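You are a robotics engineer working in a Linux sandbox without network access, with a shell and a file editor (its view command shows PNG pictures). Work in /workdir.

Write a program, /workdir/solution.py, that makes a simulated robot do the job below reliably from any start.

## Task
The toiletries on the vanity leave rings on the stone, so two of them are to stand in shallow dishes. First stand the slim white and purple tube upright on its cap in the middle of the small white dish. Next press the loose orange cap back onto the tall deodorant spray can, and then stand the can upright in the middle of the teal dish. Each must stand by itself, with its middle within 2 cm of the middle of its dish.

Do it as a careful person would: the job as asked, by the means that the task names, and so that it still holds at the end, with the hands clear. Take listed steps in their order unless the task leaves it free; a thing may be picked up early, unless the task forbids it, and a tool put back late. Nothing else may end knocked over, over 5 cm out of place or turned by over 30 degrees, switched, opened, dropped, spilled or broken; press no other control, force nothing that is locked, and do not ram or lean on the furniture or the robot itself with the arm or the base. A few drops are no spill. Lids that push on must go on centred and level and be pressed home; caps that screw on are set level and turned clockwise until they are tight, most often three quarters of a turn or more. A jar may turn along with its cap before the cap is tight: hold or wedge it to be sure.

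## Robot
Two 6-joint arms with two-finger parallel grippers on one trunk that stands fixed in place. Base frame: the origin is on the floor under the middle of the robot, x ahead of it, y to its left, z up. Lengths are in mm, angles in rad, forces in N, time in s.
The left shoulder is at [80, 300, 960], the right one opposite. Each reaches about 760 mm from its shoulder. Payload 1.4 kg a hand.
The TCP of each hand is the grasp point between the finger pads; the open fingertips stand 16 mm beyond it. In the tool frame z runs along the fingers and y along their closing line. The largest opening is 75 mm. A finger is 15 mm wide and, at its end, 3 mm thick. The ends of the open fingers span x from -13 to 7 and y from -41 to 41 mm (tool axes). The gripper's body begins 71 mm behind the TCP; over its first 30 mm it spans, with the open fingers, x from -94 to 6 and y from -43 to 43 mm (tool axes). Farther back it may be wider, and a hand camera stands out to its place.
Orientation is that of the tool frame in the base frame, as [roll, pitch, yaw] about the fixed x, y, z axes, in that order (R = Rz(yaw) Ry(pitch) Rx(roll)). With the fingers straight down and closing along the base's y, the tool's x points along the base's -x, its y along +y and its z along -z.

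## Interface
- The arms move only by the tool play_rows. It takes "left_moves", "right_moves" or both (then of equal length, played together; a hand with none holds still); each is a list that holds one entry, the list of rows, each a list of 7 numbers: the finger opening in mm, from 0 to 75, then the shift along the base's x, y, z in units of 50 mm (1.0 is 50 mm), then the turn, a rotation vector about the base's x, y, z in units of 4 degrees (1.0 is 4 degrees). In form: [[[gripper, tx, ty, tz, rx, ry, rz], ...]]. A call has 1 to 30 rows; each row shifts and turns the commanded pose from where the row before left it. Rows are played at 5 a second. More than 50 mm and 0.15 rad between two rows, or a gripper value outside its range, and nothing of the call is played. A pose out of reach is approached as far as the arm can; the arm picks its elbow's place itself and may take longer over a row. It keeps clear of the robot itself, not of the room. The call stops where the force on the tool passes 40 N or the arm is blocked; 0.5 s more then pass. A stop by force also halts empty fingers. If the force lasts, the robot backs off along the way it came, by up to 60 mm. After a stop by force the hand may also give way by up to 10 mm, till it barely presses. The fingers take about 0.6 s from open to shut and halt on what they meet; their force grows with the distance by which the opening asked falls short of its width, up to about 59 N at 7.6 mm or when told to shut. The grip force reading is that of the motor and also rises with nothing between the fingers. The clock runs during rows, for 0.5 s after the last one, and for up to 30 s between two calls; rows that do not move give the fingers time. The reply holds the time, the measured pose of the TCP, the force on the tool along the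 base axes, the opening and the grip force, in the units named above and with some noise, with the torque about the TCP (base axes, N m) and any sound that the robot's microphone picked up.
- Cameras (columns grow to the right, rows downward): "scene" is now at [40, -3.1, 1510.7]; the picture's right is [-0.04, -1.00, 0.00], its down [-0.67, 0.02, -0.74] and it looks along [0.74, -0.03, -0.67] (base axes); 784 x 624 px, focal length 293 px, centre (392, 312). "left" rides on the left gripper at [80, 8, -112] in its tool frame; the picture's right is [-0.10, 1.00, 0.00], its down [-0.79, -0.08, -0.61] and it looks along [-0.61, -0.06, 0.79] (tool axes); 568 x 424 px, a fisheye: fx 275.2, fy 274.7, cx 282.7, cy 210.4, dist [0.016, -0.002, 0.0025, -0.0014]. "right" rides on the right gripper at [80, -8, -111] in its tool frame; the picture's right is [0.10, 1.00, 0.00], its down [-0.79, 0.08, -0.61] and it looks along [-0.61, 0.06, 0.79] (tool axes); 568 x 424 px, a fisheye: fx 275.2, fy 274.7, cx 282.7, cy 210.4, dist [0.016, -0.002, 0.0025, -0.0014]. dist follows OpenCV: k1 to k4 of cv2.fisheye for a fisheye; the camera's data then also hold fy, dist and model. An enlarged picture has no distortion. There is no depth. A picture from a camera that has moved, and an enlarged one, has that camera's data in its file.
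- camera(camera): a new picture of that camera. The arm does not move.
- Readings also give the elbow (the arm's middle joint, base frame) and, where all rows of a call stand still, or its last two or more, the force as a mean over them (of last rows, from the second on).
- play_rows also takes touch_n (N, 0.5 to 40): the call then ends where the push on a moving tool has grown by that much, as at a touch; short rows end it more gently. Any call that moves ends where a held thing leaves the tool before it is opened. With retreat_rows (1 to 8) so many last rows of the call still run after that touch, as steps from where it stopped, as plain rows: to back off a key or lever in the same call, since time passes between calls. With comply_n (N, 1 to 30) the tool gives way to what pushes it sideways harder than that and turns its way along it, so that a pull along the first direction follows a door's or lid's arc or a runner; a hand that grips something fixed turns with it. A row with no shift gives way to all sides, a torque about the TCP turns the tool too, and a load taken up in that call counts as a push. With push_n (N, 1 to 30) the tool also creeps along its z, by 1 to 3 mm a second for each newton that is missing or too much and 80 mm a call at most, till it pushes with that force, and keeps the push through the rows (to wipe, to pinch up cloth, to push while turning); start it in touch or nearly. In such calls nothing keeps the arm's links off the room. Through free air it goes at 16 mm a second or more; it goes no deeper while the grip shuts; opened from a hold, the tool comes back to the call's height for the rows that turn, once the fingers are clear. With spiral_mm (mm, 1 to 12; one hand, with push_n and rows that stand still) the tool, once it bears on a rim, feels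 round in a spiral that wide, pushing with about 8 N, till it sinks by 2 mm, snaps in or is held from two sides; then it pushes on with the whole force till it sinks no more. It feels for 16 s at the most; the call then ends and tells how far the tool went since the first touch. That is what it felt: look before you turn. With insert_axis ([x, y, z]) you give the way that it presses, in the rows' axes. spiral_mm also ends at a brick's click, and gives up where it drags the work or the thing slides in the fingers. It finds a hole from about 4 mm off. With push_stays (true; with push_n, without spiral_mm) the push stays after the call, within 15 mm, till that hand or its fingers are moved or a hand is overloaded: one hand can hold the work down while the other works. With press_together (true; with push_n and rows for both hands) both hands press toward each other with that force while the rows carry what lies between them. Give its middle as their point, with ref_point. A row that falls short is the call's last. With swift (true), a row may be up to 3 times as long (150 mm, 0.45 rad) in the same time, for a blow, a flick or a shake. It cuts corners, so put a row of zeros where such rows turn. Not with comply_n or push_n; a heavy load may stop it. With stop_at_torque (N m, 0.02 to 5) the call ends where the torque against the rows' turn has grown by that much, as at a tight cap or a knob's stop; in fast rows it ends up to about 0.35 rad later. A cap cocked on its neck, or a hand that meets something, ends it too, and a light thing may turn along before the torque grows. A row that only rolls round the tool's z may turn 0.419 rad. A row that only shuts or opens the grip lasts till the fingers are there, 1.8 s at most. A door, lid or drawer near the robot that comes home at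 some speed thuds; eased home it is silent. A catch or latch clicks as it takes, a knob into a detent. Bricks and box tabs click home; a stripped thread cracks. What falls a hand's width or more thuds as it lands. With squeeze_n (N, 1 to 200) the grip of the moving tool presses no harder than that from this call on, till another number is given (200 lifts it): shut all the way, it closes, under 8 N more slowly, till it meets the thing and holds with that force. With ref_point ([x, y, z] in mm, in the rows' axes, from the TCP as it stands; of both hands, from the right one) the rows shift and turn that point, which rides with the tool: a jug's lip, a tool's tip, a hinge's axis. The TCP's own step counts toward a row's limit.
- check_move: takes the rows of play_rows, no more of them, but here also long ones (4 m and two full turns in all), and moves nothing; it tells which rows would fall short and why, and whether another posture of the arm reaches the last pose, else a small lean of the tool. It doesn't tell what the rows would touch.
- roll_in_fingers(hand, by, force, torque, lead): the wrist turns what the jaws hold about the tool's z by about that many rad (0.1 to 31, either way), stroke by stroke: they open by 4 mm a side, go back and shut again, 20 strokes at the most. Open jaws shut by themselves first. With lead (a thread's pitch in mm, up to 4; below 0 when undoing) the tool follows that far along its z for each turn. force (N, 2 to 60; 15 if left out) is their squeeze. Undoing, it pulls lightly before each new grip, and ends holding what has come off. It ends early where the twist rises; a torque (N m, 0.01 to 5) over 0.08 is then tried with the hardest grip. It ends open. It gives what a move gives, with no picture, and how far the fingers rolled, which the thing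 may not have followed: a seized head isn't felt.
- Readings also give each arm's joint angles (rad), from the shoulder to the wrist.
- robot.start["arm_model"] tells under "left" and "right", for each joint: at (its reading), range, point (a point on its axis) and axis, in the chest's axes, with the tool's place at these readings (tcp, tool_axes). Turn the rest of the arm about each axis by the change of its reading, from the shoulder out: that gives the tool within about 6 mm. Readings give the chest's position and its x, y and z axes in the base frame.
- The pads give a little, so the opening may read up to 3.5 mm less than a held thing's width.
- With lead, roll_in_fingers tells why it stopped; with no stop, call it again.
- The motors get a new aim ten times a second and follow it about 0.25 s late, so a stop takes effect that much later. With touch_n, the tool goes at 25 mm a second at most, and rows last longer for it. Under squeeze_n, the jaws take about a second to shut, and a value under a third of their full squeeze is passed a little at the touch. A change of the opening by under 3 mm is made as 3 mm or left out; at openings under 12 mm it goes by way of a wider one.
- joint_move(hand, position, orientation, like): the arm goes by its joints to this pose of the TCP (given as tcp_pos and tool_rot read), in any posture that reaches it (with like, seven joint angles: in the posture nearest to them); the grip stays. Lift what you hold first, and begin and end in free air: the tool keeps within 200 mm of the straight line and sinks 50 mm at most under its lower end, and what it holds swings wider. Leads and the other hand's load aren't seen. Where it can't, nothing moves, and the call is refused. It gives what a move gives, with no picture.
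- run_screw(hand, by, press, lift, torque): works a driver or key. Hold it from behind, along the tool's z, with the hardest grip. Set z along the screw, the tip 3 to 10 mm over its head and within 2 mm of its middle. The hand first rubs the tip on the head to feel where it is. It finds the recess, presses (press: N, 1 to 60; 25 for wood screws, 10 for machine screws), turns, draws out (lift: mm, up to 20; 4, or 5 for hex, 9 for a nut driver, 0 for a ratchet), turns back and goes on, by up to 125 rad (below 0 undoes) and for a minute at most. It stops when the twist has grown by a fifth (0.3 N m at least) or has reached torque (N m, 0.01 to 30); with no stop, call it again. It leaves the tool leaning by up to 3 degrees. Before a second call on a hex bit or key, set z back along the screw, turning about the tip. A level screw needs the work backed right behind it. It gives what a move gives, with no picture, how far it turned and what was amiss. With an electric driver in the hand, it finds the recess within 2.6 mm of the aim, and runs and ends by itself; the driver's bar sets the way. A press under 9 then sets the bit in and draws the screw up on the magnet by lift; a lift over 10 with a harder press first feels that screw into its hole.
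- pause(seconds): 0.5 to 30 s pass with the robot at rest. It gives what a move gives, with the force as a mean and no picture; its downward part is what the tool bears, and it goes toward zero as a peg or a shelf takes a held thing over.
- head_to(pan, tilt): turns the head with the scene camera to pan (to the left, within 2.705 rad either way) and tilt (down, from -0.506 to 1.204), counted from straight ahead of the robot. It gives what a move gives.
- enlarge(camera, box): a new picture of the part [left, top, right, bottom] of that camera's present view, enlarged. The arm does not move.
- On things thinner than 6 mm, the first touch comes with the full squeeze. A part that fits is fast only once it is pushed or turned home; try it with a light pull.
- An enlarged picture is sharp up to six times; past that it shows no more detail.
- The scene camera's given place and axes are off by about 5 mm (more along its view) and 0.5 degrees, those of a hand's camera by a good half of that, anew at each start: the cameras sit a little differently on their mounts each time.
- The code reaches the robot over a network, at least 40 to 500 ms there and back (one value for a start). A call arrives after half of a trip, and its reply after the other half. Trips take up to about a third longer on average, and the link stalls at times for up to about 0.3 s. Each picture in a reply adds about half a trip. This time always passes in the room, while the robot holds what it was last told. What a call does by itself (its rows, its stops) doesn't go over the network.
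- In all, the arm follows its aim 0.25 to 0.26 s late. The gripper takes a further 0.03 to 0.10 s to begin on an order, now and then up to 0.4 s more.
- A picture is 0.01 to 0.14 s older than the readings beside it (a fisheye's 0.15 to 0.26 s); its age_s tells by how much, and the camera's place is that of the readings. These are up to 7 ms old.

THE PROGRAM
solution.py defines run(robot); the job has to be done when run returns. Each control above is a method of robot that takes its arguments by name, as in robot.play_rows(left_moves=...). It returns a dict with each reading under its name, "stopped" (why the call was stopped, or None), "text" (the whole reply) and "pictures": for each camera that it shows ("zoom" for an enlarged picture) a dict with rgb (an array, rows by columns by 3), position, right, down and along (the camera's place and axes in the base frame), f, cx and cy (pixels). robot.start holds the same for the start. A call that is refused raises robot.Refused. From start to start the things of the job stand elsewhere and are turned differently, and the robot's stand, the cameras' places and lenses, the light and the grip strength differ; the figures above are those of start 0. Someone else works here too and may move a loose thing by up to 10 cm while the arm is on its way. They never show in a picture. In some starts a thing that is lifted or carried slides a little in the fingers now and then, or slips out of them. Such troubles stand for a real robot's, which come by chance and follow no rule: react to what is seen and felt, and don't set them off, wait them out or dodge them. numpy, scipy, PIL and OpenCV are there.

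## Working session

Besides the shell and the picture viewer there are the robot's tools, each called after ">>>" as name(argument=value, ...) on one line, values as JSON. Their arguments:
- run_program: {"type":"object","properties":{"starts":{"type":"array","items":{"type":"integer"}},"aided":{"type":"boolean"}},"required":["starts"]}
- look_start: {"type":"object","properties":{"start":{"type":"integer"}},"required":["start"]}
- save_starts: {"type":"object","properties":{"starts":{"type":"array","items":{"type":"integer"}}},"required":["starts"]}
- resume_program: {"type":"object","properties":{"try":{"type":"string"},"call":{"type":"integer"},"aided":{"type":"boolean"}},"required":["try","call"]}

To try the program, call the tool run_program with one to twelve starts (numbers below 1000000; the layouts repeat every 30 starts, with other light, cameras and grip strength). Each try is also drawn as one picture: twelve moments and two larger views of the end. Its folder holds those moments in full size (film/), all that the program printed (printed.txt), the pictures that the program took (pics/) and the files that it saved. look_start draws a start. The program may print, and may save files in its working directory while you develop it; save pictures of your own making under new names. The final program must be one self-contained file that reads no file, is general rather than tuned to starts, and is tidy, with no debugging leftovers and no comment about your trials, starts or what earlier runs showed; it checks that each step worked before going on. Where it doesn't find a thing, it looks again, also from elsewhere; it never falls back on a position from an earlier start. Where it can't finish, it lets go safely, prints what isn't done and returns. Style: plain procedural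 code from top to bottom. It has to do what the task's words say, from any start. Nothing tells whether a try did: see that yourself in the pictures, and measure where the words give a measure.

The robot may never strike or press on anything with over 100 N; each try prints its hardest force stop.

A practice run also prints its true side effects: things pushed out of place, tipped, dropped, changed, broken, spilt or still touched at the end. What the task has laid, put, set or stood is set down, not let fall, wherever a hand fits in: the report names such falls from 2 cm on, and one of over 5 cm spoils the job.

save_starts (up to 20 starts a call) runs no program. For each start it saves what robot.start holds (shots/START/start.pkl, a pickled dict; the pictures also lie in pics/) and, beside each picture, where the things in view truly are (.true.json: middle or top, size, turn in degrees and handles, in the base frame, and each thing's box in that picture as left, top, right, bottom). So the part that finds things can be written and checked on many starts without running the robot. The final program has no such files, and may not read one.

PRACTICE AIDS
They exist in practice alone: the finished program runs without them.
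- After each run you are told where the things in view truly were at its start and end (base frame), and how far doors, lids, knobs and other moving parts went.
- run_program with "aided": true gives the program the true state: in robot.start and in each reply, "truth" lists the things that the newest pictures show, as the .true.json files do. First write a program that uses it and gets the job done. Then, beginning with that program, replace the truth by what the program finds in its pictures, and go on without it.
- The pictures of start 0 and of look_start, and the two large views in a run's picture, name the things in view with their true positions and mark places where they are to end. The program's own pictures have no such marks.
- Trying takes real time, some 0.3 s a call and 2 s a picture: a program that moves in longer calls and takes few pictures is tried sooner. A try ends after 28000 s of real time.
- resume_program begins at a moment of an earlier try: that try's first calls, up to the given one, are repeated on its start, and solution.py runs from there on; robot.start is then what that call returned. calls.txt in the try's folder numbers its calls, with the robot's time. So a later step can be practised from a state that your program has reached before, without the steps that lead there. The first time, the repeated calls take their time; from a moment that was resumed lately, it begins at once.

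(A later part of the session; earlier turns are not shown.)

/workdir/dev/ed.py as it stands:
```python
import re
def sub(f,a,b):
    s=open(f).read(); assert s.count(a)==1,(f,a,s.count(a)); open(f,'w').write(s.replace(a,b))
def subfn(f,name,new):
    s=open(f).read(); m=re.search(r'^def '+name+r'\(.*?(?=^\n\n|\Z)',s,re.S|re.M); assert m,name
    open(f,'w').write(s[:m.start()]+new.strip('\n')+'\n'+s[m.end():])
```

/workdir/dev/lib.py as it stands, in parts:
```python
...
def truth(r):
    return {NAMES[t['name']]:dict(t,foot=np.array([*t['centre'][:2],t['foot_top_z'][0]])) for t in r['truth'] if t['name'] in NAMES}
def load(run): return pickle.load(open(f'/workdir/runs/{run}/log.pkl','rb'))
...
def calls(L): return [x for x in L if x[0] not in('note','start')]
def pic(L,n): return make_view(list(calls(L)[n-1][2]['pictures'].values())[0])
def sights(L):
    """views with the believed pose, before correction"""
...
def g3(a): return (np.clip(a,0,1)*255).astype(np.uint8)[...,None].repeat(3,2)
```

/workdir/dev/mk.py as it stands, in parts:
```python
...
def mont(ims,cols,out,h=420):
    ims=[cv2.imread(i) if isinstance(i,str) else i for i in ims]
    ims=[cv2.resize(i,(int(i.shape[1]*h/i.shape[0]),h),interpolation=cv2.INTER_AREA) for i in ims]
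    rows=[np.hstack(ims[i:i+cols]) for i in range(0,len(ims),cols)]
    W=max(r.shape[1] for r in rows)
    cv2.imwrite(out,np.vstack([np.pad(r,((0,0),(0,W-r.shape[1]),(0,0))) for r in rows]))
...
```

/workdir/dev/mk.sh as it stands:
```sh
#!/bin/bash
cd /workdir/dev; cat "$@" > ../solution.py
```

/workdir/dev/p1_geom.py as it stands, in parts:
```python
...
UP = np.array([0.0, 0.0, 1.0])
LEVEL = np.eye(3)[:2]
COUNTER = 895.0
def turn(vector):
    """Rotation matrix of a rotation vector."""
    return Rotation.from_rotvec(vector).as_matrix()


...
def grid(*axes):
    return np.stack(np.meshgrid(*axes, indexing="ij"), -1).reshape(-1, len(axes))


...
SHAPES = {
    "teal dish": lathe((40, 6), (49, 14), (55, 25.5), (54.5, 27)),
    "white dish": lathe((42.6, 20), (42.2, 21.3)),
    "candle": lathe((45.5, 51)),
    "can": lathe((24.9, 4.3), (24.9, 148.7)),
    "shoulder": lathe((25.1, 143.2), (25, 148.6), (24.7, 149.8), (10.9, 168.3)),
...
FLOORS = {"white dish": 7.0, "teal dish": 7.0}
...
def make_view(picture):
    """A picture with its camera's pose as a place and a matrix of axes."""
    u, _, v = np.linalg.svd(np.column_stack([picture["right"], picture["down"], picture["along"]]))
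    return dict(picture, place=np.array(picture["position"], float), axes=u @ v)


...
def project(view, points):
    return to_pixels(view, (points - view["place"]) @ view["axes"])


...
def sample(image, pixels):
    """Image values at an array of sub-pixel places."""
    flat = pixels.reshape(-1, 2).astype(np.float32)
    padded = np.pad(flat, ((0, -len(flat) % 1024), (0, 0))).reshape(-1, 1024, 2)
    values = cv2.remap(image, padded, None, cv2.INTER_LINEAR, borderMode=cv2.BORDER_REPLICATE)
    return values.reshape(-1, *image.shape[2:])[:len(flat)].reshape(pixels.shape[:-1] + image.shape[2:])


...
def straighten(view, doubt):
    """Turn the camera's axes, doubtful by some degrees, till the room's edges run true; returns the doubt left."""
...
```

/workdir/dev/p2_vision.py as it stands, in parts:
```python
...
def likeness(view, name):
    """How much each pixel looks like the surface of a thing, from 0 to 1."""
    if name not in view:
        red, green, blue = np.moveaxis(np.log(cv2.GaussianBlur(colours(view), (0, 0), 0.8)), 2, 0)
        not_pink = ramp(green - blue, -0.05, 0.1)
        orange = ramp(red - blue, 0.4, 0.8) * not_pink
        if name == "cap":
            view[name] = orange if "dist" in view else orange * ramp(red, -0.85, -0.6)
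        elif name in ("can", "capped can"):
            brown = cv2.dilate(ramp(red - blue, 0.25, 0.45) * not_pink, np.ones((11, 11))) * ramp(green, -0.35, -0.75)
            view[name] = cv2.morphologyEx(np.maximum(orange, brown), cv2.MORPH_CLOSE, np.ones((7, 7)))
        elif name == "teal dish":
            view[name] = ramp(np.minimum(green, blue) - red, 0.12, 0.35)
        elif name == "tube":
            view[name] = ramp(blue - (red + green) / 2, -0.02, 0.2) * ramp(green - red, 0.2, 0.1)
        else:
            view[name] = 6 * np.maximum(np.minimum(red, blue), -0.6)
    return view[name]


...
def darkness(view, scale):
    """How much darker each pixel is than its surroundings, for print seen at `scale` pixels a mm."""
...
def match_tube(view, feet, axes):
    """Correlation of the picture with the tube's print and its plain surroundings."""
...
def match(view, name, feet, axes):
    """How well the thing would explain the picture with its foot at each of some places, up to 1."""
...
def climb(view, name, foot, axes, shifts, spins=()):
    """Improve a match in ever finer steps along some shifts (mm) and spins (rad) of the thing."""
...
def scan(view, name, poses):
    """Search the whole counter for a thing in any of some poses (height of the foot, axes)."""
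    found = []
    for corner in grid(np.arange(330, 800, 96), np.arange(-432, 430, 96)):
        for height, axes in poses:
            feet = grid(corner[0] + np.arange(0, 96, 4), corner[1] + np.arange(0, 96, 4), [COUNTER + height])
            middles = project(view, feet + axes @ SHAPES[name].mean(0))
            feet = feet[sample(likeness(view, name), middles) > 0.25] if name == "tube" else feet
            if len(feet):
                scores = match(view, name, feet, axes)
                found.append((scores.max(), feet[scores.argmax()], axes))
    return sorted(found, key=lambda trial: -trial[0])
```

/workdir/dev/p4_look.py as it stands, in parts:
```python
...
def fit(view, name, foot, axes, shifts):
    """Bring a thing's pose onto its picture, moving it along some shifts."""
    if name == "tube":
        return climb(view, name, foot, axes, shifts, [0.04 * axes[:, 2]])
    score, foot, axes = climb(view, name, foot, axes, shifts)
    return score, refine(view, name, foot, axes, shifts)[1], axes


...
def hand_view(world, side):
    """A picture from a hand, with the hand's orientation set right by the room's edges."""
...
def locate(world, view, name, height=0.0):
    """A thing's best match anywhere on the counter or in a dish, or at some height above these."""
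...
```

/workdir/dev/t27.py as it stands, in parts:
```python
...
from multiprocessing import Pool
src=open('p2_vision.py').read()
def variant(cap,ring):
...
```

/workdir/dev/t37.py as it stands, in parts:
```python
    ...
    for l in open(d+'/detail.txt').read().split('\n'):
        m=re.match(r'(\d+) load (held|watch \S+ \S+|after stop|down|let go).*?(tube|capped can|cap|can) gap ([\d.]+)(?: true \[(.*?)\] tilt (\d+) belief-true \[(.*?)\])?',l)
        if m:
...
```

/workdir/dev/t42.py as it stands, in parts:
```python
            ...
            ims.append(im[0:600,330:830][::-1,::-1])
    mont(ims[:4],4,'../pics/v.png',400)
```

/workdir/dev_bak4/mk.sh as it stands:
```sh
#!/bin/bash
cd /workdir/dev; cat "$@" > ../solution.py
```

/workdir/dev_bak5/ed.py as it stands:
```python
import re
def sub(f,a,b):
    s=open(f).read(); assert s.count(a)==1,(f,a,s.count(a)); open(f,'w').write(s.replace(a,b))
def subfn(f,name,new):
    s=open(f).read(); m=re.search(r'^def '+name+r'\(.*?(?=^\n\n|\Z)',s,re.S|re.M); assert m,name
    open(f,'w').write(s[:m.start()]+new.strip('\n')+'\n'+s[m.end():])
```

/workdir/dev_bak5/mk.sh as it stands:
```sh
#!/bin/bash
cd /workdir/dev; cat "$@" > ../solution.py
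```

>>> run_program(starts=[132,138,139,140], aided=true)

```text
start 132: the program ran to its end; ended at 425 s after 235 calls; force stops 0; side effects: none; picture: runs/031_start132/film.png
truly, at the start (base frame, mm): night serum middle [514.0, 245.0, 950.0], turned 104.0 degrees; shell dish middle [520.0, 70.0, 906.0], turned 0.0 degrees; deodorant spray middle [589.0, -172.0, 986.0], turned -111.0 degrees; ring dish middle [530.0, -60.0, 908.0], turned 0.0 degrees; deodorant cap middle [600.0, 260.0, 914.0], turned 0.0 degrees; dental tape lid middle [614.0, 42.0, 748.0], turned to -0.0 degrees (shut 0.0, open 120.0); jar candle middle [710.0, 98.0, 932.0], turned 0.0 degrees; top vanity drawer middle [643.0, 41.0, 765.0], slid to 0.0 (shut 0.0, open 390.0); hand soap middle [812.0, 305.0, 971.0], turned -50.0 degrees
truly, at the end (base frame, mm): night serum middle [525.0, 65.0, 957.0], turned 99.0 degrees; shell dish middle [520.0, 70.0, 906.0], turned 0.0 degrees; deodorant spray middle [533.0, -61.0, 993.0], turned -95.0 degrees; ring dish middle [530.0, -60.0, 908.0], turned 0.0 degrees; deodorant cap middle [533.0, -61.0, 1072.0], turned -27.0 degrees
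truly, parts that move: dental tape lid turns from 0 (shut) to 120 (open) degrees: -0 at the start, -0 to -0 on the way, -0 at the end; top vanity drawer slides from 0 (shut) to 390 (open) mm: 0 at the start, 0 to 0 on the way, 0 at the end; hand soap pump slides from 0 (shut) to 14 (open) mm: -0 at the start, -0 to -0 on the way, -0 at the end; rose hand wash pump slides from 0 (shut) to 14 (open) mm: -0 at the start, -0 to -0 on the way, -0 at the end; middle vanity drawer slides from 0 (shut) to 390 (open) mm: 0 at the start, 0 to 0 on the way, 0 at the end; left sink cold tap turns from 0 (shut) to 80 (open) degrees: 0 at the start, 0 to 0 on the way, 0 at the end; right sink hot tap turns from 0 (shut) to 80 (open) degrees: 0 at the start, 0 to 0 on the way, 0 at the end
All done.

start 138: the program ran to its end; ended at 515 s after 299 calls; force stops 0; side effects: none; picture: runs/031_start138/film.png
truly, at the start (base frame, mm): night serum middle [474.0, 197.0, 950.0], turned 177.0 degrees; shell dish middle [470.0, 20.0, 906.0], turned 0.0 degrees; deodorant spray middle [597.0, -138.0, 986.0], turned -167.0 degrees; ring dish middle [480.0, -110.0, 908.0], turned 0.0 degrees; deodorant cap middle [550.0, 210.0, 914.0], turned 0.0 degrees; top vanity drawer middle [593.0, -9.0, 765.0], slid to 0.0 (shut 0.0, open 390.0); jar candle middle [660.0, 48.0, 932.0], turned 0.0 degrees
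truly, at the end (base frame, mm): night serum middle [471.0, 13.0, 957.0], turned 151.0 degrees; shell dish middle [470.0, 20.0, 906.0], turned 0.0 degrees; deodorant spray middle [482.0, -108.0, 993.0], turned -162.0 degrees; ring dish middle [480.0, -110.0, 908.0], turned 0.0 degrees; deodorant cap middle [482.0, -108.0, 1072.0], turned -31.0 degrees
truly, parts that move: top vanity drawer slides from 0 (shut) to 390 (open) mm: 0 at the start, 0 to 0 on the way, 0 at the end; hand soap pump slides from 0 (shut) to 14 (open) mm: -0 at the start, -0 to -0 on the way, -0 at the end; rose hand wash pump slides from 0 (shut) to 14 (open) mm: -0 at the start, -0 to -0 on the way, -0 at the end; middle vanity drawer slides from 0 (shut) to 390 (open) mm: 0 at the start, 0 to 0 on the way, 0 at the end; left sink cold tap turns from 0 (shut) to 80 (open) degrees: 0 at the start, 0 to 0 on the way, 0 at the end; right sink hot tap turns from 0 (shut) to 80 (open) degrees: 0 at the start, 0 to 0 on the way, 0 at the end; dental tape lid turns from 0 (shut) to 120 (open) degrees: -0 at the start, -0 to -0 on the way, -0 at the end
All done.

start 139: the program ran to its end; ended at 395 s after 261 calls; force stops 0; side effects: none; picture: runs/031_start139/film.png
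truly, at the start (base frame, mm): night serum middle [623.0, 53.0, 950.0], turned -146.0 degrees; shell dish middle [520.0, -30.0, 906.0], turned 0.0 degrees; deodorant spray middle [691.0, -229.0, 986.0], turned -106.0 degrees; ring dish middle [530.0, -160.0, 908.0], turned 0.0 degrees; deodorant cap middle [600.0, 160.0, 914.0], turned 0.0 degrees; top vanity drawer middle [643.0, -59.0, 765.0], slid to 0.0 (shut 0.0, open 390.0); hand soap middle [812.0, 205.0, 971.0], turned -50.0 degrees; jar candle middle [710.0, -2.0, 932.0], turned 0.0 degrees
truly, at the end (base frame, mm): night serum middle [524.0, -34.0, 957.0], turned -158.0 degrees; shell dish middle [520.0, -30.0, 906.0], turned 0.0 degrees; deodorant spray middle [532.0, -159.0, 993.0], turned -99.0 degrees; ring dish middle [530.0, -160.0, 908.0], turned 0.0 degrees; deodorant cap middle [532.0, -159.0, 1072.0], turned -39.0 degrees
truly, parts that move: top vanity drawer slides from 0 (shut) to 390 (open) mm: 0 at the start, 0 to 0 on the way, 0 at the end; dental tape lid turns from 0 (shut) to 120 (open) degrees: -0 at the start, -0 to -0 on the way, -0 at the end; hand soap pump slides from 0 (shut) to 14 (open) mm: -0 at the start, -0 to -0 on the way, -0 at the end; rose hand wash pump slides from 0 (shut) to 14 (open) mm: -0 at the start, -0 to -0 on the way, -0 at the end; middle vanity drawer slides from 0 (shut) to 390 (open) mm: 0 at the start, 0 to 0 on the way, 0 at the end; right sink hot tap turns from 0 (shut) to 80 (open) degrees: 0 at the start, 0 to 0 on the way, 0 at the end; left sink cold tap turns from 0 (shut) to 80 (open) degrees: 0 at the start, 0 to 0 on the way, 0 at the end
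All done.

start 140: the program ran to its end; ended at 513 s after 285 calls; force stops 0; side effects: none; picture: runs/031_start140/film.png
truly, at the start (base frame, mm): night serum middle [614.0, 83.0, 950.0], turned -90.0 degrees; shell dish middle [470.0, -30.0, 906.0], turned 0.0 degrees; deodorant spray middle [655.0, -201.0, 986.0], turned 12.0 degrees; ring dish middle [480.0, -160.0, 908.0], turned 0.0 degrees; deodorant cap middle [550.0, 160.0, 914.0], turned 0.0 degrees; top vanity drawer middle [593.0, -59.0, 765.0], slid to 0.0 (shut 0.0, open 390.0)
truly, at the end (base frame, mm): night serum middle [473.0, -31.0, 957.0], turned -93.0 degrees; shell dish middle [470.0, -30.0, 906.0], turned 0.0 degrees; deodorant spray middle [478.0, -159.0, 993.0], turned 16.0 degrees; ring dish middle [480.0, -160.0, 908.0], turned 0.0 degrees; deodorant cap middle [478.0, -159.0, 1072.0], turned -30.0 degrees
truly, parts that move: top vanity drawer slides from 0 (shut) to 390 (open) mm: 0 at the start, 0 to 0 on the way, 0 at the end; hand soap pump slides from 0 (shut) to 14 (open) mm: -0 at the start, -0 to -0 on the way, -0 at the end; left sink cold tap turns from 0 (shut) to 80 (open) degrees: 0 at the start, 0 to 0 on the way, 0 at the end; left sink hot tap turns from 0 (shut) to 80 (open) degrees: 0 at the start, 0 to 0 on the way, 0 at the end; rose hand wash pump slides from 0 (shut) to 14 (open) mm: -0 at the start, -0 to -0 on the way, -0 at the end; middle vanity drawer slides from 0 (shut) to 390 (open) mm: 0 at the start, 0 to 0 on the way, 0 at the end; right sink hot tap turns from 0 (shut) to 80 (open) degrees: 0 at the start, 0 to 0 on the way, 0 at the end
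All done.
```

```bash
cd /workdir; for d in runs/031*; do echo "== $d"; grep -E "FAKE|pick|held|!!|from head|shoulder|put|carried|pressed|load down" $d/detail.txt | sed -E 's/ cost.*//; s/ gap [0-9.]+//; s/ true \[[^]]*\]//; s/ +/ /g; s/belief-true//; s/load //; s/pressed ([0-9.]+ [A-Za-z]+).*/pressed \1/' | cut -c1-70 | tr '\n' ';'; echo; done; grep -E "found (tube|white|capped)" runs/030_start131/detail.txt | tail -9
```

```text
== runs/031_start132
7 FAKE tube [-0. 29.1 0. ];7 pick tube left;12 FAKE white dish [14.8 79.4 0. ];12 pick tube left;23 held tube tilt 0  [1.1 1.4 0. ];26 put white dish left;45 from head True [-14.7 -80.9 0. ];45 carried tube tilt 1  [ 1. -0.7 0.3];45 put white dish left;60 carried tube tilt 0  [-1.2 -1.4 0.9];69 down tube tilt 1  [ 1.4 -0.2 -0.5];74 FAKE cap [ 26.6 -34.3 0. ];74 pick cap left;79 FAKE can [ 29. -54.4 0. ];79 pick cap left;91 held cap tilt 0  [ 0.1 0.3 -0. ];95 put None left;102 carried cap tilt 1  [0.8 0.5 0.4];116 down cap tilt 1  [ 9.3 -2.2 -3. ];121 pick cap right;134 held cap tilt 0  [-0.5 -0.6 -0. ];137 put can right;160 carried cap tilt 1  [-8.6 -0.4 3.5];160 shoulder 0.48 [-10.4 -0.7 4.2];175 !! ['heard: snap'];175 pressed 17.50 True;176 down cap tilt 1  [ 3.3 1.4 -0.2];181 FAKE capped can [ 15. -32.4 0. ];181 pick capped can right;186 FAKE teal dish [37.6 17.2 0. ];186 pick capped can right;196 held capped can tilt 0  [ 1.1 -0.7 -0. ];200 put teal dish right;215 from head True [-36.9 -17.1 0. ];215 carried capped can tilt 3  [-4. -1.3 3.1];215 put teal dish right;220 carried capped can tilt 5  [-8. -5.3 5.6];229 down capped can tilt 1  [ 1.3 -0.2 3. ];
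== runs/031_start138
7 FAKE tube [ 36.4 -42. 0. ];7 pick tube right;14 FAKE white dish [45.9 35.1 0. ];14 pick tube left;25 held tube tilt 0  [2.2 3. 0. ];28 put white dish left;53 from head True [-47.2 -36.6 0. ];53 carried tube tilt 0  [1.6 2.4 0.8];53 put white dish left;66 carried tube tilt 1  [-0.6 0.7 1.5];80 down tube tilt 3  [ 3.6 -0.6 -0.8];85 FAKE cap [-48.4 -27.8 0. ];85 pick cap right;94 !! ['right hand out of reach, approached as far as the arm can: row;99 FAKE can [ 4.5 -26.3 0. ];99 pick can right;104 pick can right;114 held can tilt 0  [-0.9 -0. -0. ];118 put None right;133 carried can tilt 3  [-2.7 -2.7 3.3];142 down can tilt 0  [ 2.5 -0.6 2.4];147 pick cap left;159 held cap tilt 0  [1.6 3.2 0. ];163 put None left;170 carried cap tilt 1  [0.4 4.5 0.4];180 down cap tilt 1  [ 2. 1.5 -0.3];185 pick cap right;198 held cap tilt 0  [ 1.7 -2.8 0. ];201 put can right;222 carried cap tilt 0  [-1.8 2.4 -9. ];222 shoulder 0.78 [ 3.8 0.5 -8.4];236 !! ['heard: snap'];236 pressed 15.00 True;237 down cap tilt 0  [-2.6 3.6 -0.6];242 FAKE capped can [31.2 23.6 0. ];242 pick capped can right;247 FAKE teal dish [ 37.2 -39.4 0. ];247 pick capped can right;259 held capped can tilt 0  [ 0.4 -0.7 0. ];263 put teal dish right;276 from head True [-37.4 39. 0. ];276 carried capped can tilt 2  [-3. -0.2 2. ];276 put teal dish right;283 carried capped can tilt 3  [-4. -3. -0.1];294 down capped can tilt 0  [ 2.4 -0.7 -1.4];
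== runs/031_start139
7 FAKE tube [-70.8 33.2 0. ];7 pick tube left;12 FAKE white dish [47.5 -3.8 0. ];12 pick tube left;25 held tube tilt 1  [ 2.8 -1.5 0. ];29 put white dish left;50 from head True [-45.3 4.4 0. ];50 carried tube tilt 1  [ 0.6 -4.4 2.6];50 put white dish left;61 carried tube tilt 1  [2.5 3.8 1.3];72 down tube tilt 3  [4.9 1.7 1.3];77 FAKE cap [-33.8 -8.6 0. ];77 pick can right;88 held can tilt 0  [ 1.2 -3.5 -0. ];92 put None right;107 carried can tilt 3  [-3.8 -1.5 -1. ];119 down can tilt 1  [11. 0.7 -2.6];124 FAKE can [ 3.2 -70.9 0. ];124 pick cap left;136 held cap tilt 0  [1.5 2.6 0. ];140 put None left;147 carried cap tilt 1  [-0.2 1.6 0.9];157 down cap tilt 1  [ 1.7 -0.5 1. ];162 pick cap right;174 held cap tilt 0  [ 2.3 -0.6 -0. ];178 put can right;199 carried cap tilt 1  [-2.9 -2.3 2. ];199 shoulder 0.78 [-2.6 -0.4 1. ];213 !! ['heard: snap'];213 pressed 15.00 True;214 down cap tilt 0  [ 3.3 1.2 -1.2];219 FAKE capped can [ 9. 25.7 0. ];219 pick capped can right;228 held capped can tilt 0  [10. 23.2 -0. ];231 put teal dish right;242 carried capped can tilt 2  [-8.2 -2.4 0.7];256 down capped can tilt 1  [ 5.5 1.2 -0.7];
== runs/031_start140
12 pick tube left;26 FAKE white dish [51.5 45.9 0. ];26 pick tube left;37 pick tube left;42 pick tube left;57 pick tube left;69 held tube tilt 1  [0.1 2.4 0. ];73 put white dish left;100 carried tube tilt 1  [-3.2 1.9 0.6];110 down tube tilt 2  [-1.4 1. 2. ];115 FAKE cap [ 68.7 -10.8 0. ];115 pick can right;127 held can tilt 0  [2. 0.7 0. ];131 put None right;146 carried can tilt 2  [-4. 1.2 0.7];156 down can tilt 1  [ 6.8 -0.3 0.4];166 FAKE can [35.8 -3.3 0. ];166 pick cap right;180 held cap tilt 0  [ 0.4 3.5 -0. ];184 put can right;211 from head True [-36.8 4. 0. ];211 carried cap tilt 1  [ 1.4 -3.1 -5.3];211 put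 can right;216 carried cap tilt 0  [-4.2 2.9 -0.1];216 shoulder 0.75 [-6.1 -0.6 1.6];229 !! ['heard: snap'];229 pressed 15.00 True;230 down cap tilt 0  [-0. -1.5 -0.6];237 FAKE capped can [21.4 29. 0. ];237 pick capped can right;248 held capped can tilt 2  [21.8 29.3 0. ];252 put teal dish right;263 carried capped can tilt 3  [ 1.3 1.4 -1.5];275 down capped can tilt 1  [ 7.8 4.1 -2.7];
237   found capped can 0.82 [ 554.  -176.5  895. ] [ 1.3 -0.9  0. ] 0
237   found tube 0.42 [579.2  64.5 902. ] [  2.5 -11.9   0. ] 0
239   found tube 0.42 [580.4  65.  902. ] [  3.7 -11.4   0. ] 0
241   found tube 0.50 [577.8  81.4 902. ] [1.1 5.  0. ] 0
286   found white dish 0.65 [577.4  75.6 895. ] [1.9 0.1 0. ] 0
286   found capped can 0.80 [586.6 -53.3 902. ] [ 2.1 -0.8  0. ] 0
286   found tube 0.42 [580.4  65.  902. ] [  2.9 -12.5   0. ] 0
288   found tube 0.42 [578.2  68.7 902. ] [ 0.7 -8.8  0. ] 0
290   found tube 0.51 [579.1  79.7 902. ] [1.5 2.3 0. ] 0
```

```bash
cd /workdir; grep -E "found tube|pick tube|sight" runs/031_start140/detail.txt | sed -E 's/(teal|candl|white|cap|can|cappe) +-?[0-9.]+ \[[^]]*\]//g; s/ +/ /g' | head -42;  grep -E "found tube" runs/031_start140/detail.txt | tail -6; grep -E "found tube" runs/030_start131/detail.txt; cat dev/mk.py
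```

```text
7 found tube 0.48 [619.8 81.2 895. ] [-1.8 -2.7 0. ] 0
9 found tube 0.47 [620.5 81.2 895. ] [-1. -2.7 0. ] 0
11 sight left None shift [1.5 5.3 0.5] 
11 found tube 0.53 [770.2 224. 895. ] [148.7 140. 0. ] 0
12 pick tube left cost 37 room 23 pitch 20 yaw -6 open 75 way 26
14 sight left tube shift [13.9 1. 8.1] tube 0.57 [-4.8 0.7 1.1]
17 sight left tube shift [13.9 1. 8.1] tube 0.49 [ 5.1 0.7 -3. ]
21 found tube 0.46 [620. 79. 895.] [-1.4 -5. 0. ] 0
23 found tube 0.45 [619.8 79.2 895. ] [-1.7 -4.8 0. ] 0
25 sight left None shift [1.8 6. 1.7] 
25 found tube 0.54 [757.5 192. 895. ] [136.1 108. 0. ] 0
26 pick tube left cost 35 room 22 pitch 26 yaw -9 open 75 way 78
29 sight left tube shift [1.8 6. 1.7] tube 0.41 [ 0.7 -1.6 -21. ]
32 found tube 0.48 [620.2 81.8 895. ] [-1.6 -2.4 0. ] 0
34 found tube 0.47 [619.5 80. 895. ] [-2.4 -4.2 0. ] 0
36 sight left None shift [-0.3 8.6 2.3] 
36 found tube 0.54 [754.5 195.5 895. ] [132.6 111.3 0. ] 0
37 pick tube left cost 34 room 26 pitch 26 yaw -16 open 75 way 33
39 sight left tube shift [-2.5 9.6 -4.3] tube 0.35 [-18.6 6.4 -0.6]
42 found tube 0.50 [620.8 83. 895. ] [-1.6 -1.2 0. ] 0
42 pick tube left cost 32 room 15 pitch 44 yaw -35 open 75 way 52
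44 sight left tube shift [3.5 2.6 1.7] tube 0.52 [-4.8 3.8 2.8]
48 sight left tube shift [ 5.1 6.8 -1.1] tube 0.46 [ 1.1 3.5 -4.1]
52 found tube 0.47 [619.8 79.2 895. ] [-1.9 -4.8 0. ] 0
54 found tube 0.48 [620.2 82.2 895. ] [-1.4 -1.8 0. ] 0
56 sight left None shift [-0.1 7. 1.7] 
56 found tube 0.63 [621.8 86.5 895. ] [0.1 2.4 0. ] 0
57 pick tube left cost 31 room 16 pitch 44 yaw -35 open 75 way 52
59 sight left tube shift [-0.1 10.6 0.1] tube 0.71 [ 3.4 -2.8 -2. ]
62 sight left tube shift [ 2.5 9.6 -2.2] tube 0.62 [-2. 1.6 0.9]
64 sight left tube shift [ 3.8 9.2 -2.5] tube 0.69 [ 0.2 -0.1 -0. ]
100 sight left white dish shift [ 2.7 8.9 -2.8] 
115 found tube 0.65 [480.1 -28.2 902. ] [-1. 1.8 0. ] 0
117 sight right can shift [ 8.7 1. -6.3] 
120 sight right can shift [ 9.7 1.3 -7.6] 
122 sight right can shift [10.2 1.5 -6. ] 
146 sight right None shift [ 7.7 3.6 -4.9] tube 0.81 [ 8. 5.2 -1.2]
161 found tube 0.42 [ 527.2 -424.5 895. ] [ 46.1 -394.7 -7. ] 0
163 found tube 0.42 [ 530.2 -427. 895. ] [ 49.1 -397.2 -7. ] 0
165 sight left None shift [1.6 7.1 1.1] 
165 found tube 0.65 [481.4 -28.2 902. ] [0.2 1.7 0. ] 0
169 sight right cap shift [ 10.4 2.4 -10.4] 
165   found tube 0.65 [481.4 -28.2 902. ] [0.2 1.7 0. ] 0
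235   found tube 0.43 [ 526.2 -424.8  895. ] [  45.7 -394.4   -7. ] 0
237   found tube 0.65 [479.4 -27.9 902. ] [-1.2  2.4  0. ] 0
280   found tube 0.42 [ 526.2 -424.   895. ] [  45.9 -394.5   -7. ] 0
282   found tube 0.43 [ 533.2 -425.8  895. ] [  52.9 -396.3   -7. ] 0
284   found tube 0.65 [482.  -29.2 902. ] [1.7 0.3 0. ] 0
7   found tube 0.54 [557.2 227.  895. ] [5.3 0.2 0. ] 0
59   found tube 0.43 [578.2  64.7 902. ] [  2.5 -11.9   0. ] 0
61   found tube 0.43 [580.7  64.7 902. ] [  5.  -11.9   0. ] 0
63   found tube 0.58 [575.6  79.1 902. ] [-0.1  2.4  0. ] 0
112   found tube 0.45 [ 700.8 -221.8  895. ] [ 123.5 -299.3   -7. ] 0
114   found tube 0.45 [ 700.2 -222.   895. ] [ 123.  -299.5   -7. ] 0
116   found tube 0.49 [570.5  90.9 902. ] [-6.7 13.3  0. ] 0
119   found tube 0.74 [578.   77.5 902. ] [ 0.8 -0.1  0. ] 0
157   found tube 0.46 [ 700.  -220.5  895. ] [ 123.7 -298.5   -7. ] 0
159   found tube 0.45 [ 700. -222.  895.] [ 123.7 -300.    -7. ] 0
161   found tube 0.49 [576.   80.2 902. ] [-0.3  2.3  0. ] 0
164   found tube 0.73 [577.1  77.1 902. ] [ 0.8 -0.8  0. ] 0
227   found tube 0.41 [580.2  64.7 902. ] [  2.5 -11.9   0. ] 0
229   found tube 0.41 [578.5  65.2 902. ] [  0.8 -11.4   0. ] 0
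231   found tube 0.50 [ 625.5 -250.   895. ] [  47.8 -326.7   -7. ] 0
237   found tube 0.42 [579.2  64.5 902. ] [  2.5 -11.9   0. ] 0
239   found tube 0.42 [580.4  65.  902. ] [  3.7 -11.4   0. ] 0
241   found tube 0.50 [577.8  81.4 902. ] [1.1 5.  0. ] 0
286   found tube 0.42 [580.4  65.  902. ] [  2.9 -12.5   0. ] 0
288   found tube 0.42 [578.2  68.7 902. ] [ 0.7 -8.8  0. ] 0
290   found tube 0.51 [579.1  79.7 902. ] [1.5 2.3 0. ] 0
import sys,cv2,numpy as np
def mont(ims,cols,out,h=420):
    ims=[cv2.imread(i) if isinstance(i,str) else i for i in ims]
    ims=[cv2.resize(i,(int(i.shape[1]*h/i.shape[0]),h),interpolation=cv2.INTER_AREA) for i in ims]
    rows=[np.hstack(ims[i:i+cols]) for i in range(0,len(ims),cols)]
    W=max(r.shape[1] for r in rows)
    cv2.imwrite(out,np.vstack([np.pad(r,((0,0),(0,W-r.shape[1]),(0,0))) for r in rows]))
if __name__=='__main__':
    mont(sys.argv[3:],int(sys.argv[1]),'/workdir/pics/v.png',int(sys.argv[2]))
```

```bash
cd /workdir/dev; cat > v12.py <<'E'
from lib import *
ims=[]
def crop(v,foot,k=4,h=(-25,135),wd=55):
    a=project(v,foot+h[0]*UP); b=project(v,foot+h[1]*UP); c=(a+b)/2; r=max(np.linalg.norm(a-b)/2,20)*1.1
    im=cv2.getRectSubPix(v['rgb'],(int(2*r*.7),int(2*r)),tuple(map(float,c)))[:,:,::-1]
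    im=cv2.resize(im,(280,400),interpolation=cv2.INTER_CUBIC)
    return im[::-1,::-1] if 'dist' in v else im
for run,ns in (('031_start140',(7,28,39)),('030_start131',(7,64,237,234))):
    L=load(run); C=calls(L); T={}
    for n,(k,a,r) in enumerate(C,1):
        if 'truth' in r: T.update(truth(r))
        if n in ns and r.get('pictures'):
            v=pic(L,n); ims.append(crop(v,T['tube']['foot']).copy()); cv2.putText(ims[-1],f'{run[-3:]} {n}',(2,14),0,.5,(0,0,255))
mont(ims,4,'../pics/v.png',280)
E
python3 v12.py
```

```text
(no output)
```

View /workdir/pics/v.png

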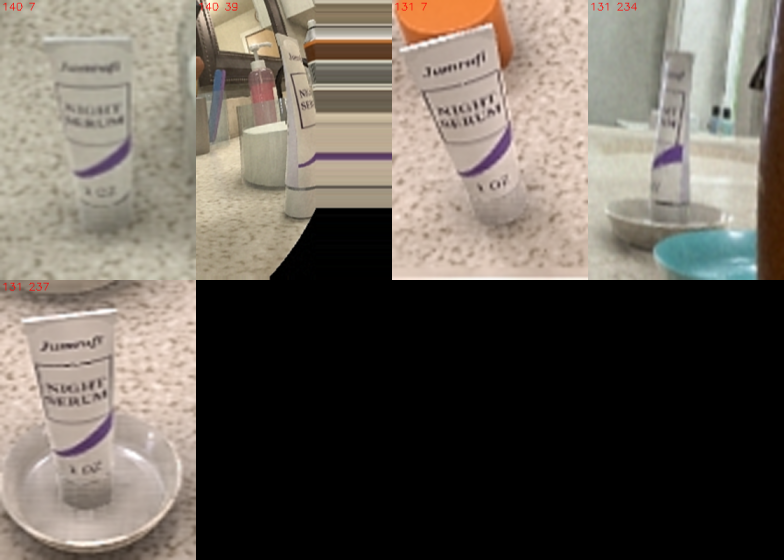

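```bash
cd /workdir/dev; cat > t45.py <<'E'
# dataset of views that show the tube standing free, with its true pose
import lib
from lib import *
H=[];W=[]
for d in sorted(glob.glob('/workdir/runs/0*_start*')):
    run=d.split('/')[-1]
    if run[:3] not in('014','015','016','017','018','021','029','030','031'): continue
    try: L=load(run)
    except Exception: continue
    T={}; last=None; n=0; things={}; seen=[]
    for j,(k,a,r) in enumerate(L):
        if k not in('note','start'): n+=1
        if k!='note' and 'truth' in r: T.update(truth(r))
        if k=='camera' and a['camera']=='scene': last=r
        if k=='enlarge' and last and 'tube' in truth(r) and 'teal dish' in T and T['tube']['tilt']<3:
            key=(tuple(np.round(T['tube']['foot']/20)),)
            if seen.count(key)>=2: continue
            seen.append(key)
            sc=make_view(last['pictures']['scene']); A0=sc['axes']; straighten(sc,0.7)
            v=make_view(r['pictures']['zoom']); v['axes']=sc['axes']@A0.T@v['axes']
            s,f,_=fit(v,'teal dish',T['teal dish']['foot'],np.eye(3),LEVEL)
            ref=f-T['teal dish']['foot']
            H.append(dict(run=run,n=n,view={k:v[k] for k in('rgb','place','axes','f','cx','cy')},T=dict(T),ref=ref))
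    try:
      for n,w,side,target,T in sights(L):
        if target in('tube',None) and not w['load'] and 'tube' in T and T['tube']['tilt']<3 and run[:3]>='018':
            w[side]['doubt']=max(w[side]['doubt'],2); v=hand_view(w,side)
            W.append(dict(run=run,n=n,view={k:v[k] for k in('rgb','place','axes','f','fy','cx','cy','dist')},T=dict(T),target=target,things=w['things']))
    except Exception as e: print(run,e)
print(len(H),len(W),H[0]['T']['tube'])
pickle.dump(H,open('/tmp/H.pkl','wb')); pickle.dump(W,open('/tmp/W.pkl','wb'))
E
python3 t45.py; nproc; cat t40.py | head -40
```

```text
164 165 {'name': 'night serum', 'centre': [547.0, 158.0, 950.0], 'size': [39.0, 27.0, 110.0], 'yaw': 121.0, 'tilt': 0, 'foot_top_z': [895.0, 1005.0], 'foot': array([547., 158., 895.])}
2
from lib import *
import os
from PIL import Image
deg,z=grid(np.arange(1,360,3),np.arange(1,110,1)).T
wide,deep=(np.interp(z,TUBE_SECTIONS[:,2],TUBE_SECTIONS[:,k]) for k in(0,1)); c,s=np.cos(np.radians(deg)),np.sin(np.radians(deg))
P=np.column_stack([wide*c,deep*s,z]); N=unit(np.column_stack([deep*c,wide*s,0*z]))
acc=np.zeros((3,len(P))); V=[]
for run in sorted(os.path.basename(d) for p in ('016','017','018','021') for d in glob.glob(f'/workdir/runs/{p}_*')):
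    L=load(run); cnt=0
    for n,w,side,target,T in sights(L):
        if target!='tube': continue
        cnt+=1
        if cnt!=2: continue
        view=hand_view(w,side); foot,axes=w['things']['tube']
        T0=truth(L[0][2]); 
        if 'tube' not in T0: continue
        axes=turn(UP*np.radians(T0['tube']['yaw']))
        sc,f,a=climb(view,'tube',foot,axes,free_shifts(view,foot+55*UP)[:2])
        px=project(view,f+P@a.T); wt=np.clip(N@unit((view['place']-f)@a*[1,1,0])-0.3,0,1)*in_picture(view,px)
        light=np.log(colours(view)[...,1]); d=np.minimum(cv2.morphologyEx(light,cv2.MORPH_BLACKHAT,np.ones((21,21))),1)
        acc+=[wt,wt*sample(likeness(view,'tube'),px),wt*sample(d,px)]
skin,normals,tint,ink=tube_skin()
im=lambda a,sh:cv2.resize(g3(a.reshape(sh).T[::-1]),(720,440),interpolation=cv2.INTER_NEAREST)
out=np.vstack([np.hstack([im(acc[1]/(acc[0]+1e-6),(120,-1)),im(2*acc[2]/(acc[0]+1e-6),(120,-1))]),np.hstack([im(tint,(30,-1)),im(ink,(30,-1))])]).copy()
for x in range(0,1440,60): cv2.line(out,(x,430),(x,450),(255,0,0),1); cv2.putText(out,str(x//2%360),(x+2,460),0,0.4,(255,80,80))
for y in range(0,110,10): cv2.putText(out,str(y),(722,440-4*y),0,0.4,(255,80,80)); cv2.line(out,(715,440-4*y),(725,440-4*y),(255,0,0),1)
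Image.fromarray(out).save('/workdir/pics/v.png')
```

```bash
cd /workdir/dev; cat > t46.py <<'E'
import lib
from lib import *
H=pickle.load(open('/tmp/H.pkl','rb'))
parts=[]
oc=lib.correlation
def spy(*a):
    r=oc(*a); parts.append(r); return r
out=[]
for h in H:
    v=dict(h['view']); t=h['T']['tube']; A=turn(UP*np.radians(t['yaw'])); f=t['foot']+h['ref']
    s,f2,A2=lib.climb(v,'tube',f,A,LEVEL,[0.04*UP])
    lib.correlation=spy; parts.clear(); lib.match_tube(v,f2[None],A2); lib.correlation=oc
    mid=sample(likeness(v,'tube'),project(v,(f2+A2@SHAPES['tube'].mean(0))[None]))[0]
    out.append((s,parts[0][0],parts[1][0],mid,t['yaw'],h['run'],h['n'],f2-f,t['foot'][2]))
    h['true']=f2,A2,s
pickle.dump(H,open('/tmp/H.pkl','wb'))
out.sort(key=lambda o:o[0])
for o in out[:22]: print(' '.join(f'{x:.2f}' for x in o[:4]),*o[4:])
print(np.percentile([o[0] for o in out],[5,25,50,75,95])); print('mid',np.percentile([o[3] for o in out],[0,2,5,10,25,50]))
for lo in range(-180,180,30): 
    z=np.array([o[:4] for o in out if lo<=o[4]<lo+30]); print(lo,len(z),z.mean(0).round(2).tolist() if len(z) else '')
ims=[]
for o in out[:14:2]+out[100:101]:
    h=[h for h in H if (h['run'],h['n'])==o[5:7]][0]; v=dict(h['view']); f,A,s=h['true']; c=tuple(map(float,project(v,f+55*UP)))
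    sc=v['f']/np.linalg.norm(v['place']-f-55*UP); sz=(int(70*sc),int(110*sc))
    ims.append(np.vstack([cv2.resize(cv2.getRectSubPix(x,sz,c),(140,220)) for x in (np.ascontiguousarray(v['rgb'][:,:,::-1]),g3(likeness(v,'tube')),g3(2*darkness(v,sc)))]))
cv2.imwrite('../pics/v.png',np.hstack(ims))
E
python3 t46.py
```

```text
0.30 0.37 0.20 0.41 -155.0 031_start139 50 [ 3. -1.  0.] 928.0
0.44 0.49 0.35 0.20 107.0 031_start132 45 [-0.2 -0.2  0. ] 938.0
0.45 0.53 0.31 0.49 158.0 031_start138 53 [-2.2  0.   0. ] 935.0
0.57 0.78 0.24 0.33 -5.0 029_start121 63 [ 1.  -0.5  0. ] 902.0
0.57 0.79 0.23 0.34 -5.0 029_start121 99 [ 0.8 -0.5  0. ] 902.0
0.57 0.62 0.50 0.20 -66.0 016_start25 24 [-2.2  2.   0. ] 895.0
0.59 0.80 0.26 0.36 -2.0 029_start114 56 [1.  1.5 0. ] 902.0
0.59 0.80 0.27 0.37 -2.0 029_start114 83 [0.8 1.5 0. ] 902.0
0.60 0.80 0.30 0.36 -2.0 021_start114 63 [1. 1. 0.] 902.0
0.60 0.66 0.50 0.09 -12.0 021_start119 64 [0.8 1.8 0. ] 902.0
0.60 0.80 0.30 0.39 -2.0 021_start114 33 [1.  1.2 0. ] 902.0
0.61 0.79 0.34 0.51 -5.0 021_start117 70 [0.5 0.  0. ] 902.0
0.62 0.68 0.52 0.21 -12.0 021_start119 35 [1. 1. 0.] 902.0
0.63 0.87 0.25 0.33 9.0 029_start121 7 [ 1.2 -1.   0. ] 895.0
0.63 0.80 0.36 0.49 -5.0 021_start117 39 [0.5 0.  0. ] 902.0
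0.64 0.85 0.32 0.63 19.0 030_start128 67 [1.  0.2 0. ] 902.0
0.64 0.85 0.32 0.44 7.0 021_start117 7 [ 1.  -0.8  0. ] 895.0
0.64 0.85 0.33 0.62 19.0 030_start128 115 [0.8 0.  0. ] 902.0
0.65 0.87 0.31 0.28 7.0 029_start114 7 [-0.2  2.5  0. ] 895.0
0.65 0.62 0.69 0.17 -93.0 031_start140 115 [-0.2  1.   0. ] 902.0
0.65 0.62 0.69 0.16 -93.0 031_start140 161 [-0.2  1.   0. ] 902.0
0.65 0.61 0.71 0.13 -80.0 030_start131 61 [0.2 1.2 0. ] 902.0
[0.6 0.7 0.7 0.8 0.8]
mid [0.1 0.1 0.1 0.2 0.3 0.5]
-180 14 [0.78, 0.81, 0.73, 0.36]
-150 4 [0.83, 0.85, 0.8, 0.23]
-120 11 [0.75, 0.76, 0.75, 0.28]
-90 23 [0.74, 0.75, 0.72, 0.31]
-60 2 [0.69, 0.73, 0.61, 0.36]
-30 16 [0.63, 0.77, 0.41, 0.37]
0 19 [0.68, 0.87, 0.39, 0.47]
30 14 [0.73, 0.86, 0.52, 0.62]
60 13 [0.74, 0.85, 0.58, 0.71]
90 13 [0.74, 0.82, 0.63, 0.59]
120 27 [0.75, 0.85, 0.6, 0.75]
150 8 [0.74, 0.85, 0.58, 0.7]
```

View /workdir/pics/v.png

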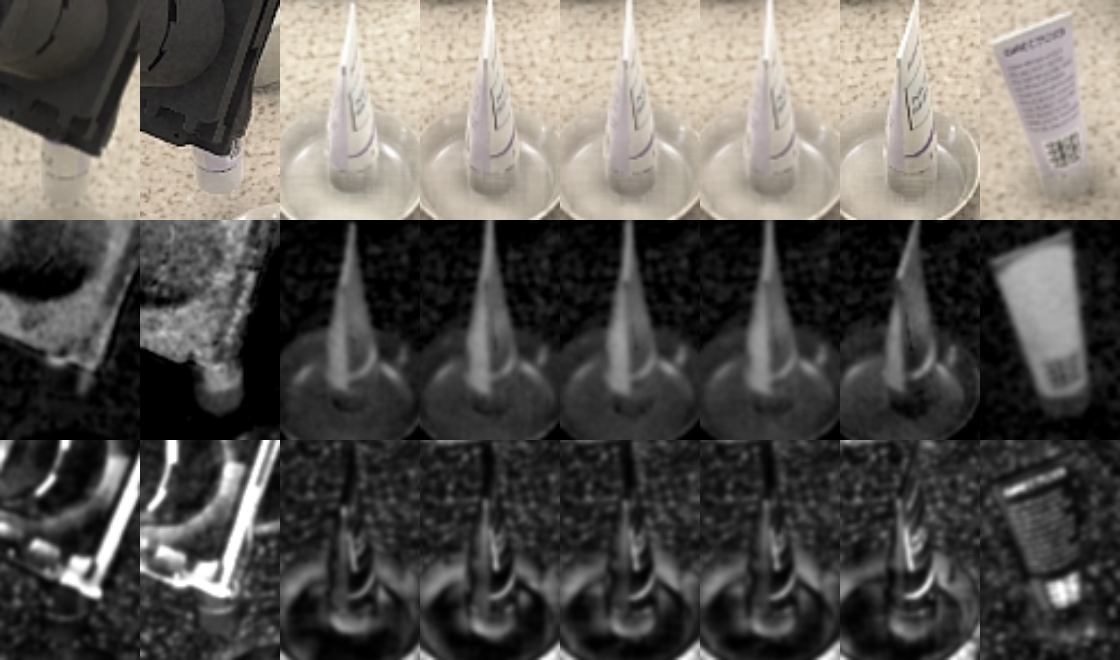

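```bash
cd /workdir/dev; cat > t47.py <<'E'
import lib
from lib import *
H=[h for h in pickle.load(open('/tmp/H.pkl','rb')) if h['T']['tube']['foot'][2]<905]
G=grid(np.arange(330,810,4),np.arange(-432,432,4),[COUNTER+52])
for r in (0,4,8,12):
    m=[];fr=[]
    for h in H:
        v=dict(h['view']); f,A,s=h['true']; sc=v['f']/np.linalg.norm(v['place']-f-55*UP); k=int(r*sc)*2+1
        d=cv2.dilate(likeness(v,'tube'),np.ones((k,k)))
        m.append(sample(d,project(v,f+grid([-2,2],[-2,2],[52]))).min()); x=sample(d,project(v,G)); fr.append([(x>t).mean() for t in(.15,.25,.35)])
    print(r,k,np.percentile(m,[0,1,5,25]).round(2).tolist(),np.mean(fr,0).round(2).tolist(),np.max(fr,0).round(2).tolist())
E
python3 t47.py
```

```text
0 1 [0.09, 0.09, 0.14, 0.32] [0.19, 0.1, 0.04] [0.35, 0.28, 0.25]
4 7 [0.14, 0.16, 0.23, 0.4] [0.33, 0.16, 0.08] [0.53, 0.34, 0.31]
8 15 [0.21, 0.26, 0.36, 0.51] [0.48, 0.23, 0.12] [0.68, 0.41, 0.37]
12 23 [0.49, 0.54, 0.59, 0.68] [0.6, 0.29, 0.17] [0.81, 0.47, 0.43]
```

```bash
cd /workdir/dev; cat > /tmp/e.py <<'E'
import sys; sys.path.insert(0,'/workdir/dev')
from ed import *
f='p2_vision.py'
sub(f,'''    found = []
    for corner in grid(np.arange(330''','''    found, tinted = [], cv2.dilate(likeness(view, name), np.ones((25, 25)))
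    for corner in grid(np.arange(330''')
sub(f,'''            middles = project(view, feet + axes @ SHAPES[name].mean(0))
            feet = feet[sample(likeness(view, name), middles) > 0.25] if name == "tube" else feet
''','''            if name == "tube":
                feet = feet[sample(tinted, project(view, feet + axes @ SHAPES[name].mean(0))) > 0.3]
''')
E
python3 /tmp/e.py; cat > t48.py <<'E'
import lib,os
os.environ['OMP_NUM_THREADS']='1'
from lib import *
from multiprocessing import Pool
cv2.setNumThreads(1)
H=[h for h in pickle.load(open('/tmp/H.pkl','rb')) if h['T']['tube']['foot'][2]<905]
def one(h):
    v=dict(h['view']); t=time.process_time()
    things={d:(h['T'][d]['foot']+h['ref'],np.eye(3)) for d in FLOORS}
    trials=[]; of=lib.fit
    def spy(*a):
        r=of(*a); trials.append(r); return r
    lib.fit=spy
    s,f,A=lib.locate(dict(things=things,earlier={}),v,'tube'); lib.fit=of
    false=max([x[0] for x in trials if np.linalg.norm((x[1]-h['true'][0])[:2])>25]+[0])
    return s,h['true'][2],false,np.linalg.norm(f-h['true'][0]),time.process_time()-t,h['run'],h['n'],h['T']['tube']['yaw']
if __name__=='__main__':
    with Pool(2) as p: R=p.map(one,H)
    pickle.dump(R,open('/tmp/R.pkl','wb'))
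    a=np.array([r[:5] for r in R]); print(len(a),'score',np.percentile(a[:,0],[0,2,10,50]).round(2).tolist(),'false',np.percentile(a[:,2],[50,90,100]).round(2).tolist(),'cpu',a[:,4].mean(),a[:,4].max())
    for r in R:
        if r[3]>3 or r[0]<0.55 or r[0]<r[1]-0.05: print(' '.join(f'{x:.2f}' for x in r[:5]),*r[5:])
E
time OMP_NUM_THREADS=1 OPENBLAS_NUM_THREADS=1 python3 t48.py
```

```text
161 score [0.56, 0.58, 0.65, 0.74] false [0.44, 0.48, 0.59] cpu 5.048614089844719 9.013186617999999
real	7m7.896s
user	13m32.957s
sys	0m0.749s
```

```bash
cd /workdir; python3 - <<'E'
import glob,re,numpy as np,collections,pickle
S=collections.defaultdict(list); V=collections.defaultdict(list)
for f in sorted(sum((glob.glob(f'runs/{p}*/detail.txt') for p in('018','021','029','030','031')),[])):
    for l in open(f):
        m=re.match(r'(\d+)\s+found (.*?) ([\d.]+) \[(.*?)\] \[(.*?)\] (\d+)',l)
        if m and m[2]!='tube': S[m[2]].append((float(m[3]),round(float(np.linalg.norm(np.array(m[5].split(),float)[:2]))),f[5:17],int(m[1])))
        m=re.match(r'(\d+)\s+sight \w+ (.*?) shift \[.*?\] (.*)',l)
        if m and m[2]!='None' and f[5:8]!='031':
            k=re.search(r'(?:^| )'+m[2][:5]+r' +(-?[\d.]+) \[',m[3])
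            if k: V[m[2]].append((float(k[1]),f[5:17],int(m[1])))
for k,v in S.items(): print('head',k,len(v),'low',sorted(v)[:3],'off',sorted(v,key=lambda x:-x[1])[:2])
for k,v in V.items(): print('hand',k,len(v),sorted(v)[:4])
print([(round(r[0],2),round(r[2],2),r[5],r[6]) for r in pickle.load(open('/tmp/R.pkl','rb')) if r[2]>0.5])
E
```

```text
head teal dish 246 low [(0.75, 0, '021_start116', 7), (0.75, 0, '021_start116', 145), (0.76, 0, '030_start124', 249)] off [(0.89, 0, '018_start100', 7), (1.04, 0, '018_start100', 33)]
head candle 232 low [(0.64, 3, '018_start105', 97), (0.66, 2, '018_start105', 67), (0.66, 3, '018_start105', 7)] off [(0.73, 9, '018_start103', 106), (0.73, 9, '018_start103', 119)]
head white dish 240 low [(0.54, 2, '030_start130', 66), (0.54, 2, '030_start130', 160), (0.55, 2, '018_start101', 96)] off [(1.01, 5, '018_start103', 13), (1.01, 5, '018_start103', 19)]
head cap 157 low [(0.5, 7, '018_start105', 7), (0.52, 2, '030_start135', 7), (0.57, 4, '018_start101', 7)] off [(0.92, 10, '018_start103', 42), (0.93, 10, '018_start103', 63)]
head can 161 low [(0.27, 695, '021_start113', 57), (0.29, 692, '021_start113', 53), (0.29, 692, '021_start113', 55)] off [(0.27, 695, '021_start113', 57), (0.29, 692, '021_start113', 53)]
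head capped can 80 low [(0.74, 1, '018_start100', 103), (0.75, 2, '030_start124', 201), (0.75, 3, '018_start105', 137)] off [(0.77, 9, '029_start5/d', 236), (0.76, 8, '029_start5/d', 195)]
hand tube 128 [(0.21, '030_start131', 234), (0.4, '018_start103', 48), (0.41, '018_start103', 102), (0.42, '018_start103', 132)]
hand white dish 33 [(0.46, '021_start116', 26), (0.5, '030_start137', 38), (0.53, '030_start130', 53), (0.54, '021_start136', 21)]
hand cap 186 [(0.77, '030_start134', 147), (0.78, '029_start5/d', 101), (0.78, '030_start129', 169), (0.79, '021_start136', 105)]
hand can 97 [(0.52, '021_start119', 83), (0.58, '029_start122', 57), (0.59, '018_start102', 87), (0.59, '018_start104', 122)]
hand capped can 105 [(0.58, '018_start104', 146), (0.58, '021_start116', 116), (0.59, '018_start104', 149), (0.59, '021_start116', 119)]
hand teal dish 34 [(0.13, '018_start101', 149), (0.15, '018_start104', 158), (0.16, '018_start100', 116), (0.16, '018_start105', 150)]
[(np.float64(0.64), np.float64(0.53), '021_start117', 7), (np.float64(0.63), np.float64(0.54), '021_start117', 39), (np.float64(0.61), np.float64(0.53), '021_start117', 70), (np.float64(0.64), np.float64(0.59), '030_start128', 115)]
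```

```bash
cd /workdir/dev && ./mk.sh p[1-6]_*.py dbg.py; cp -r /workdir/dev /workdir/dev_bak6
```

```text
(no output)
```

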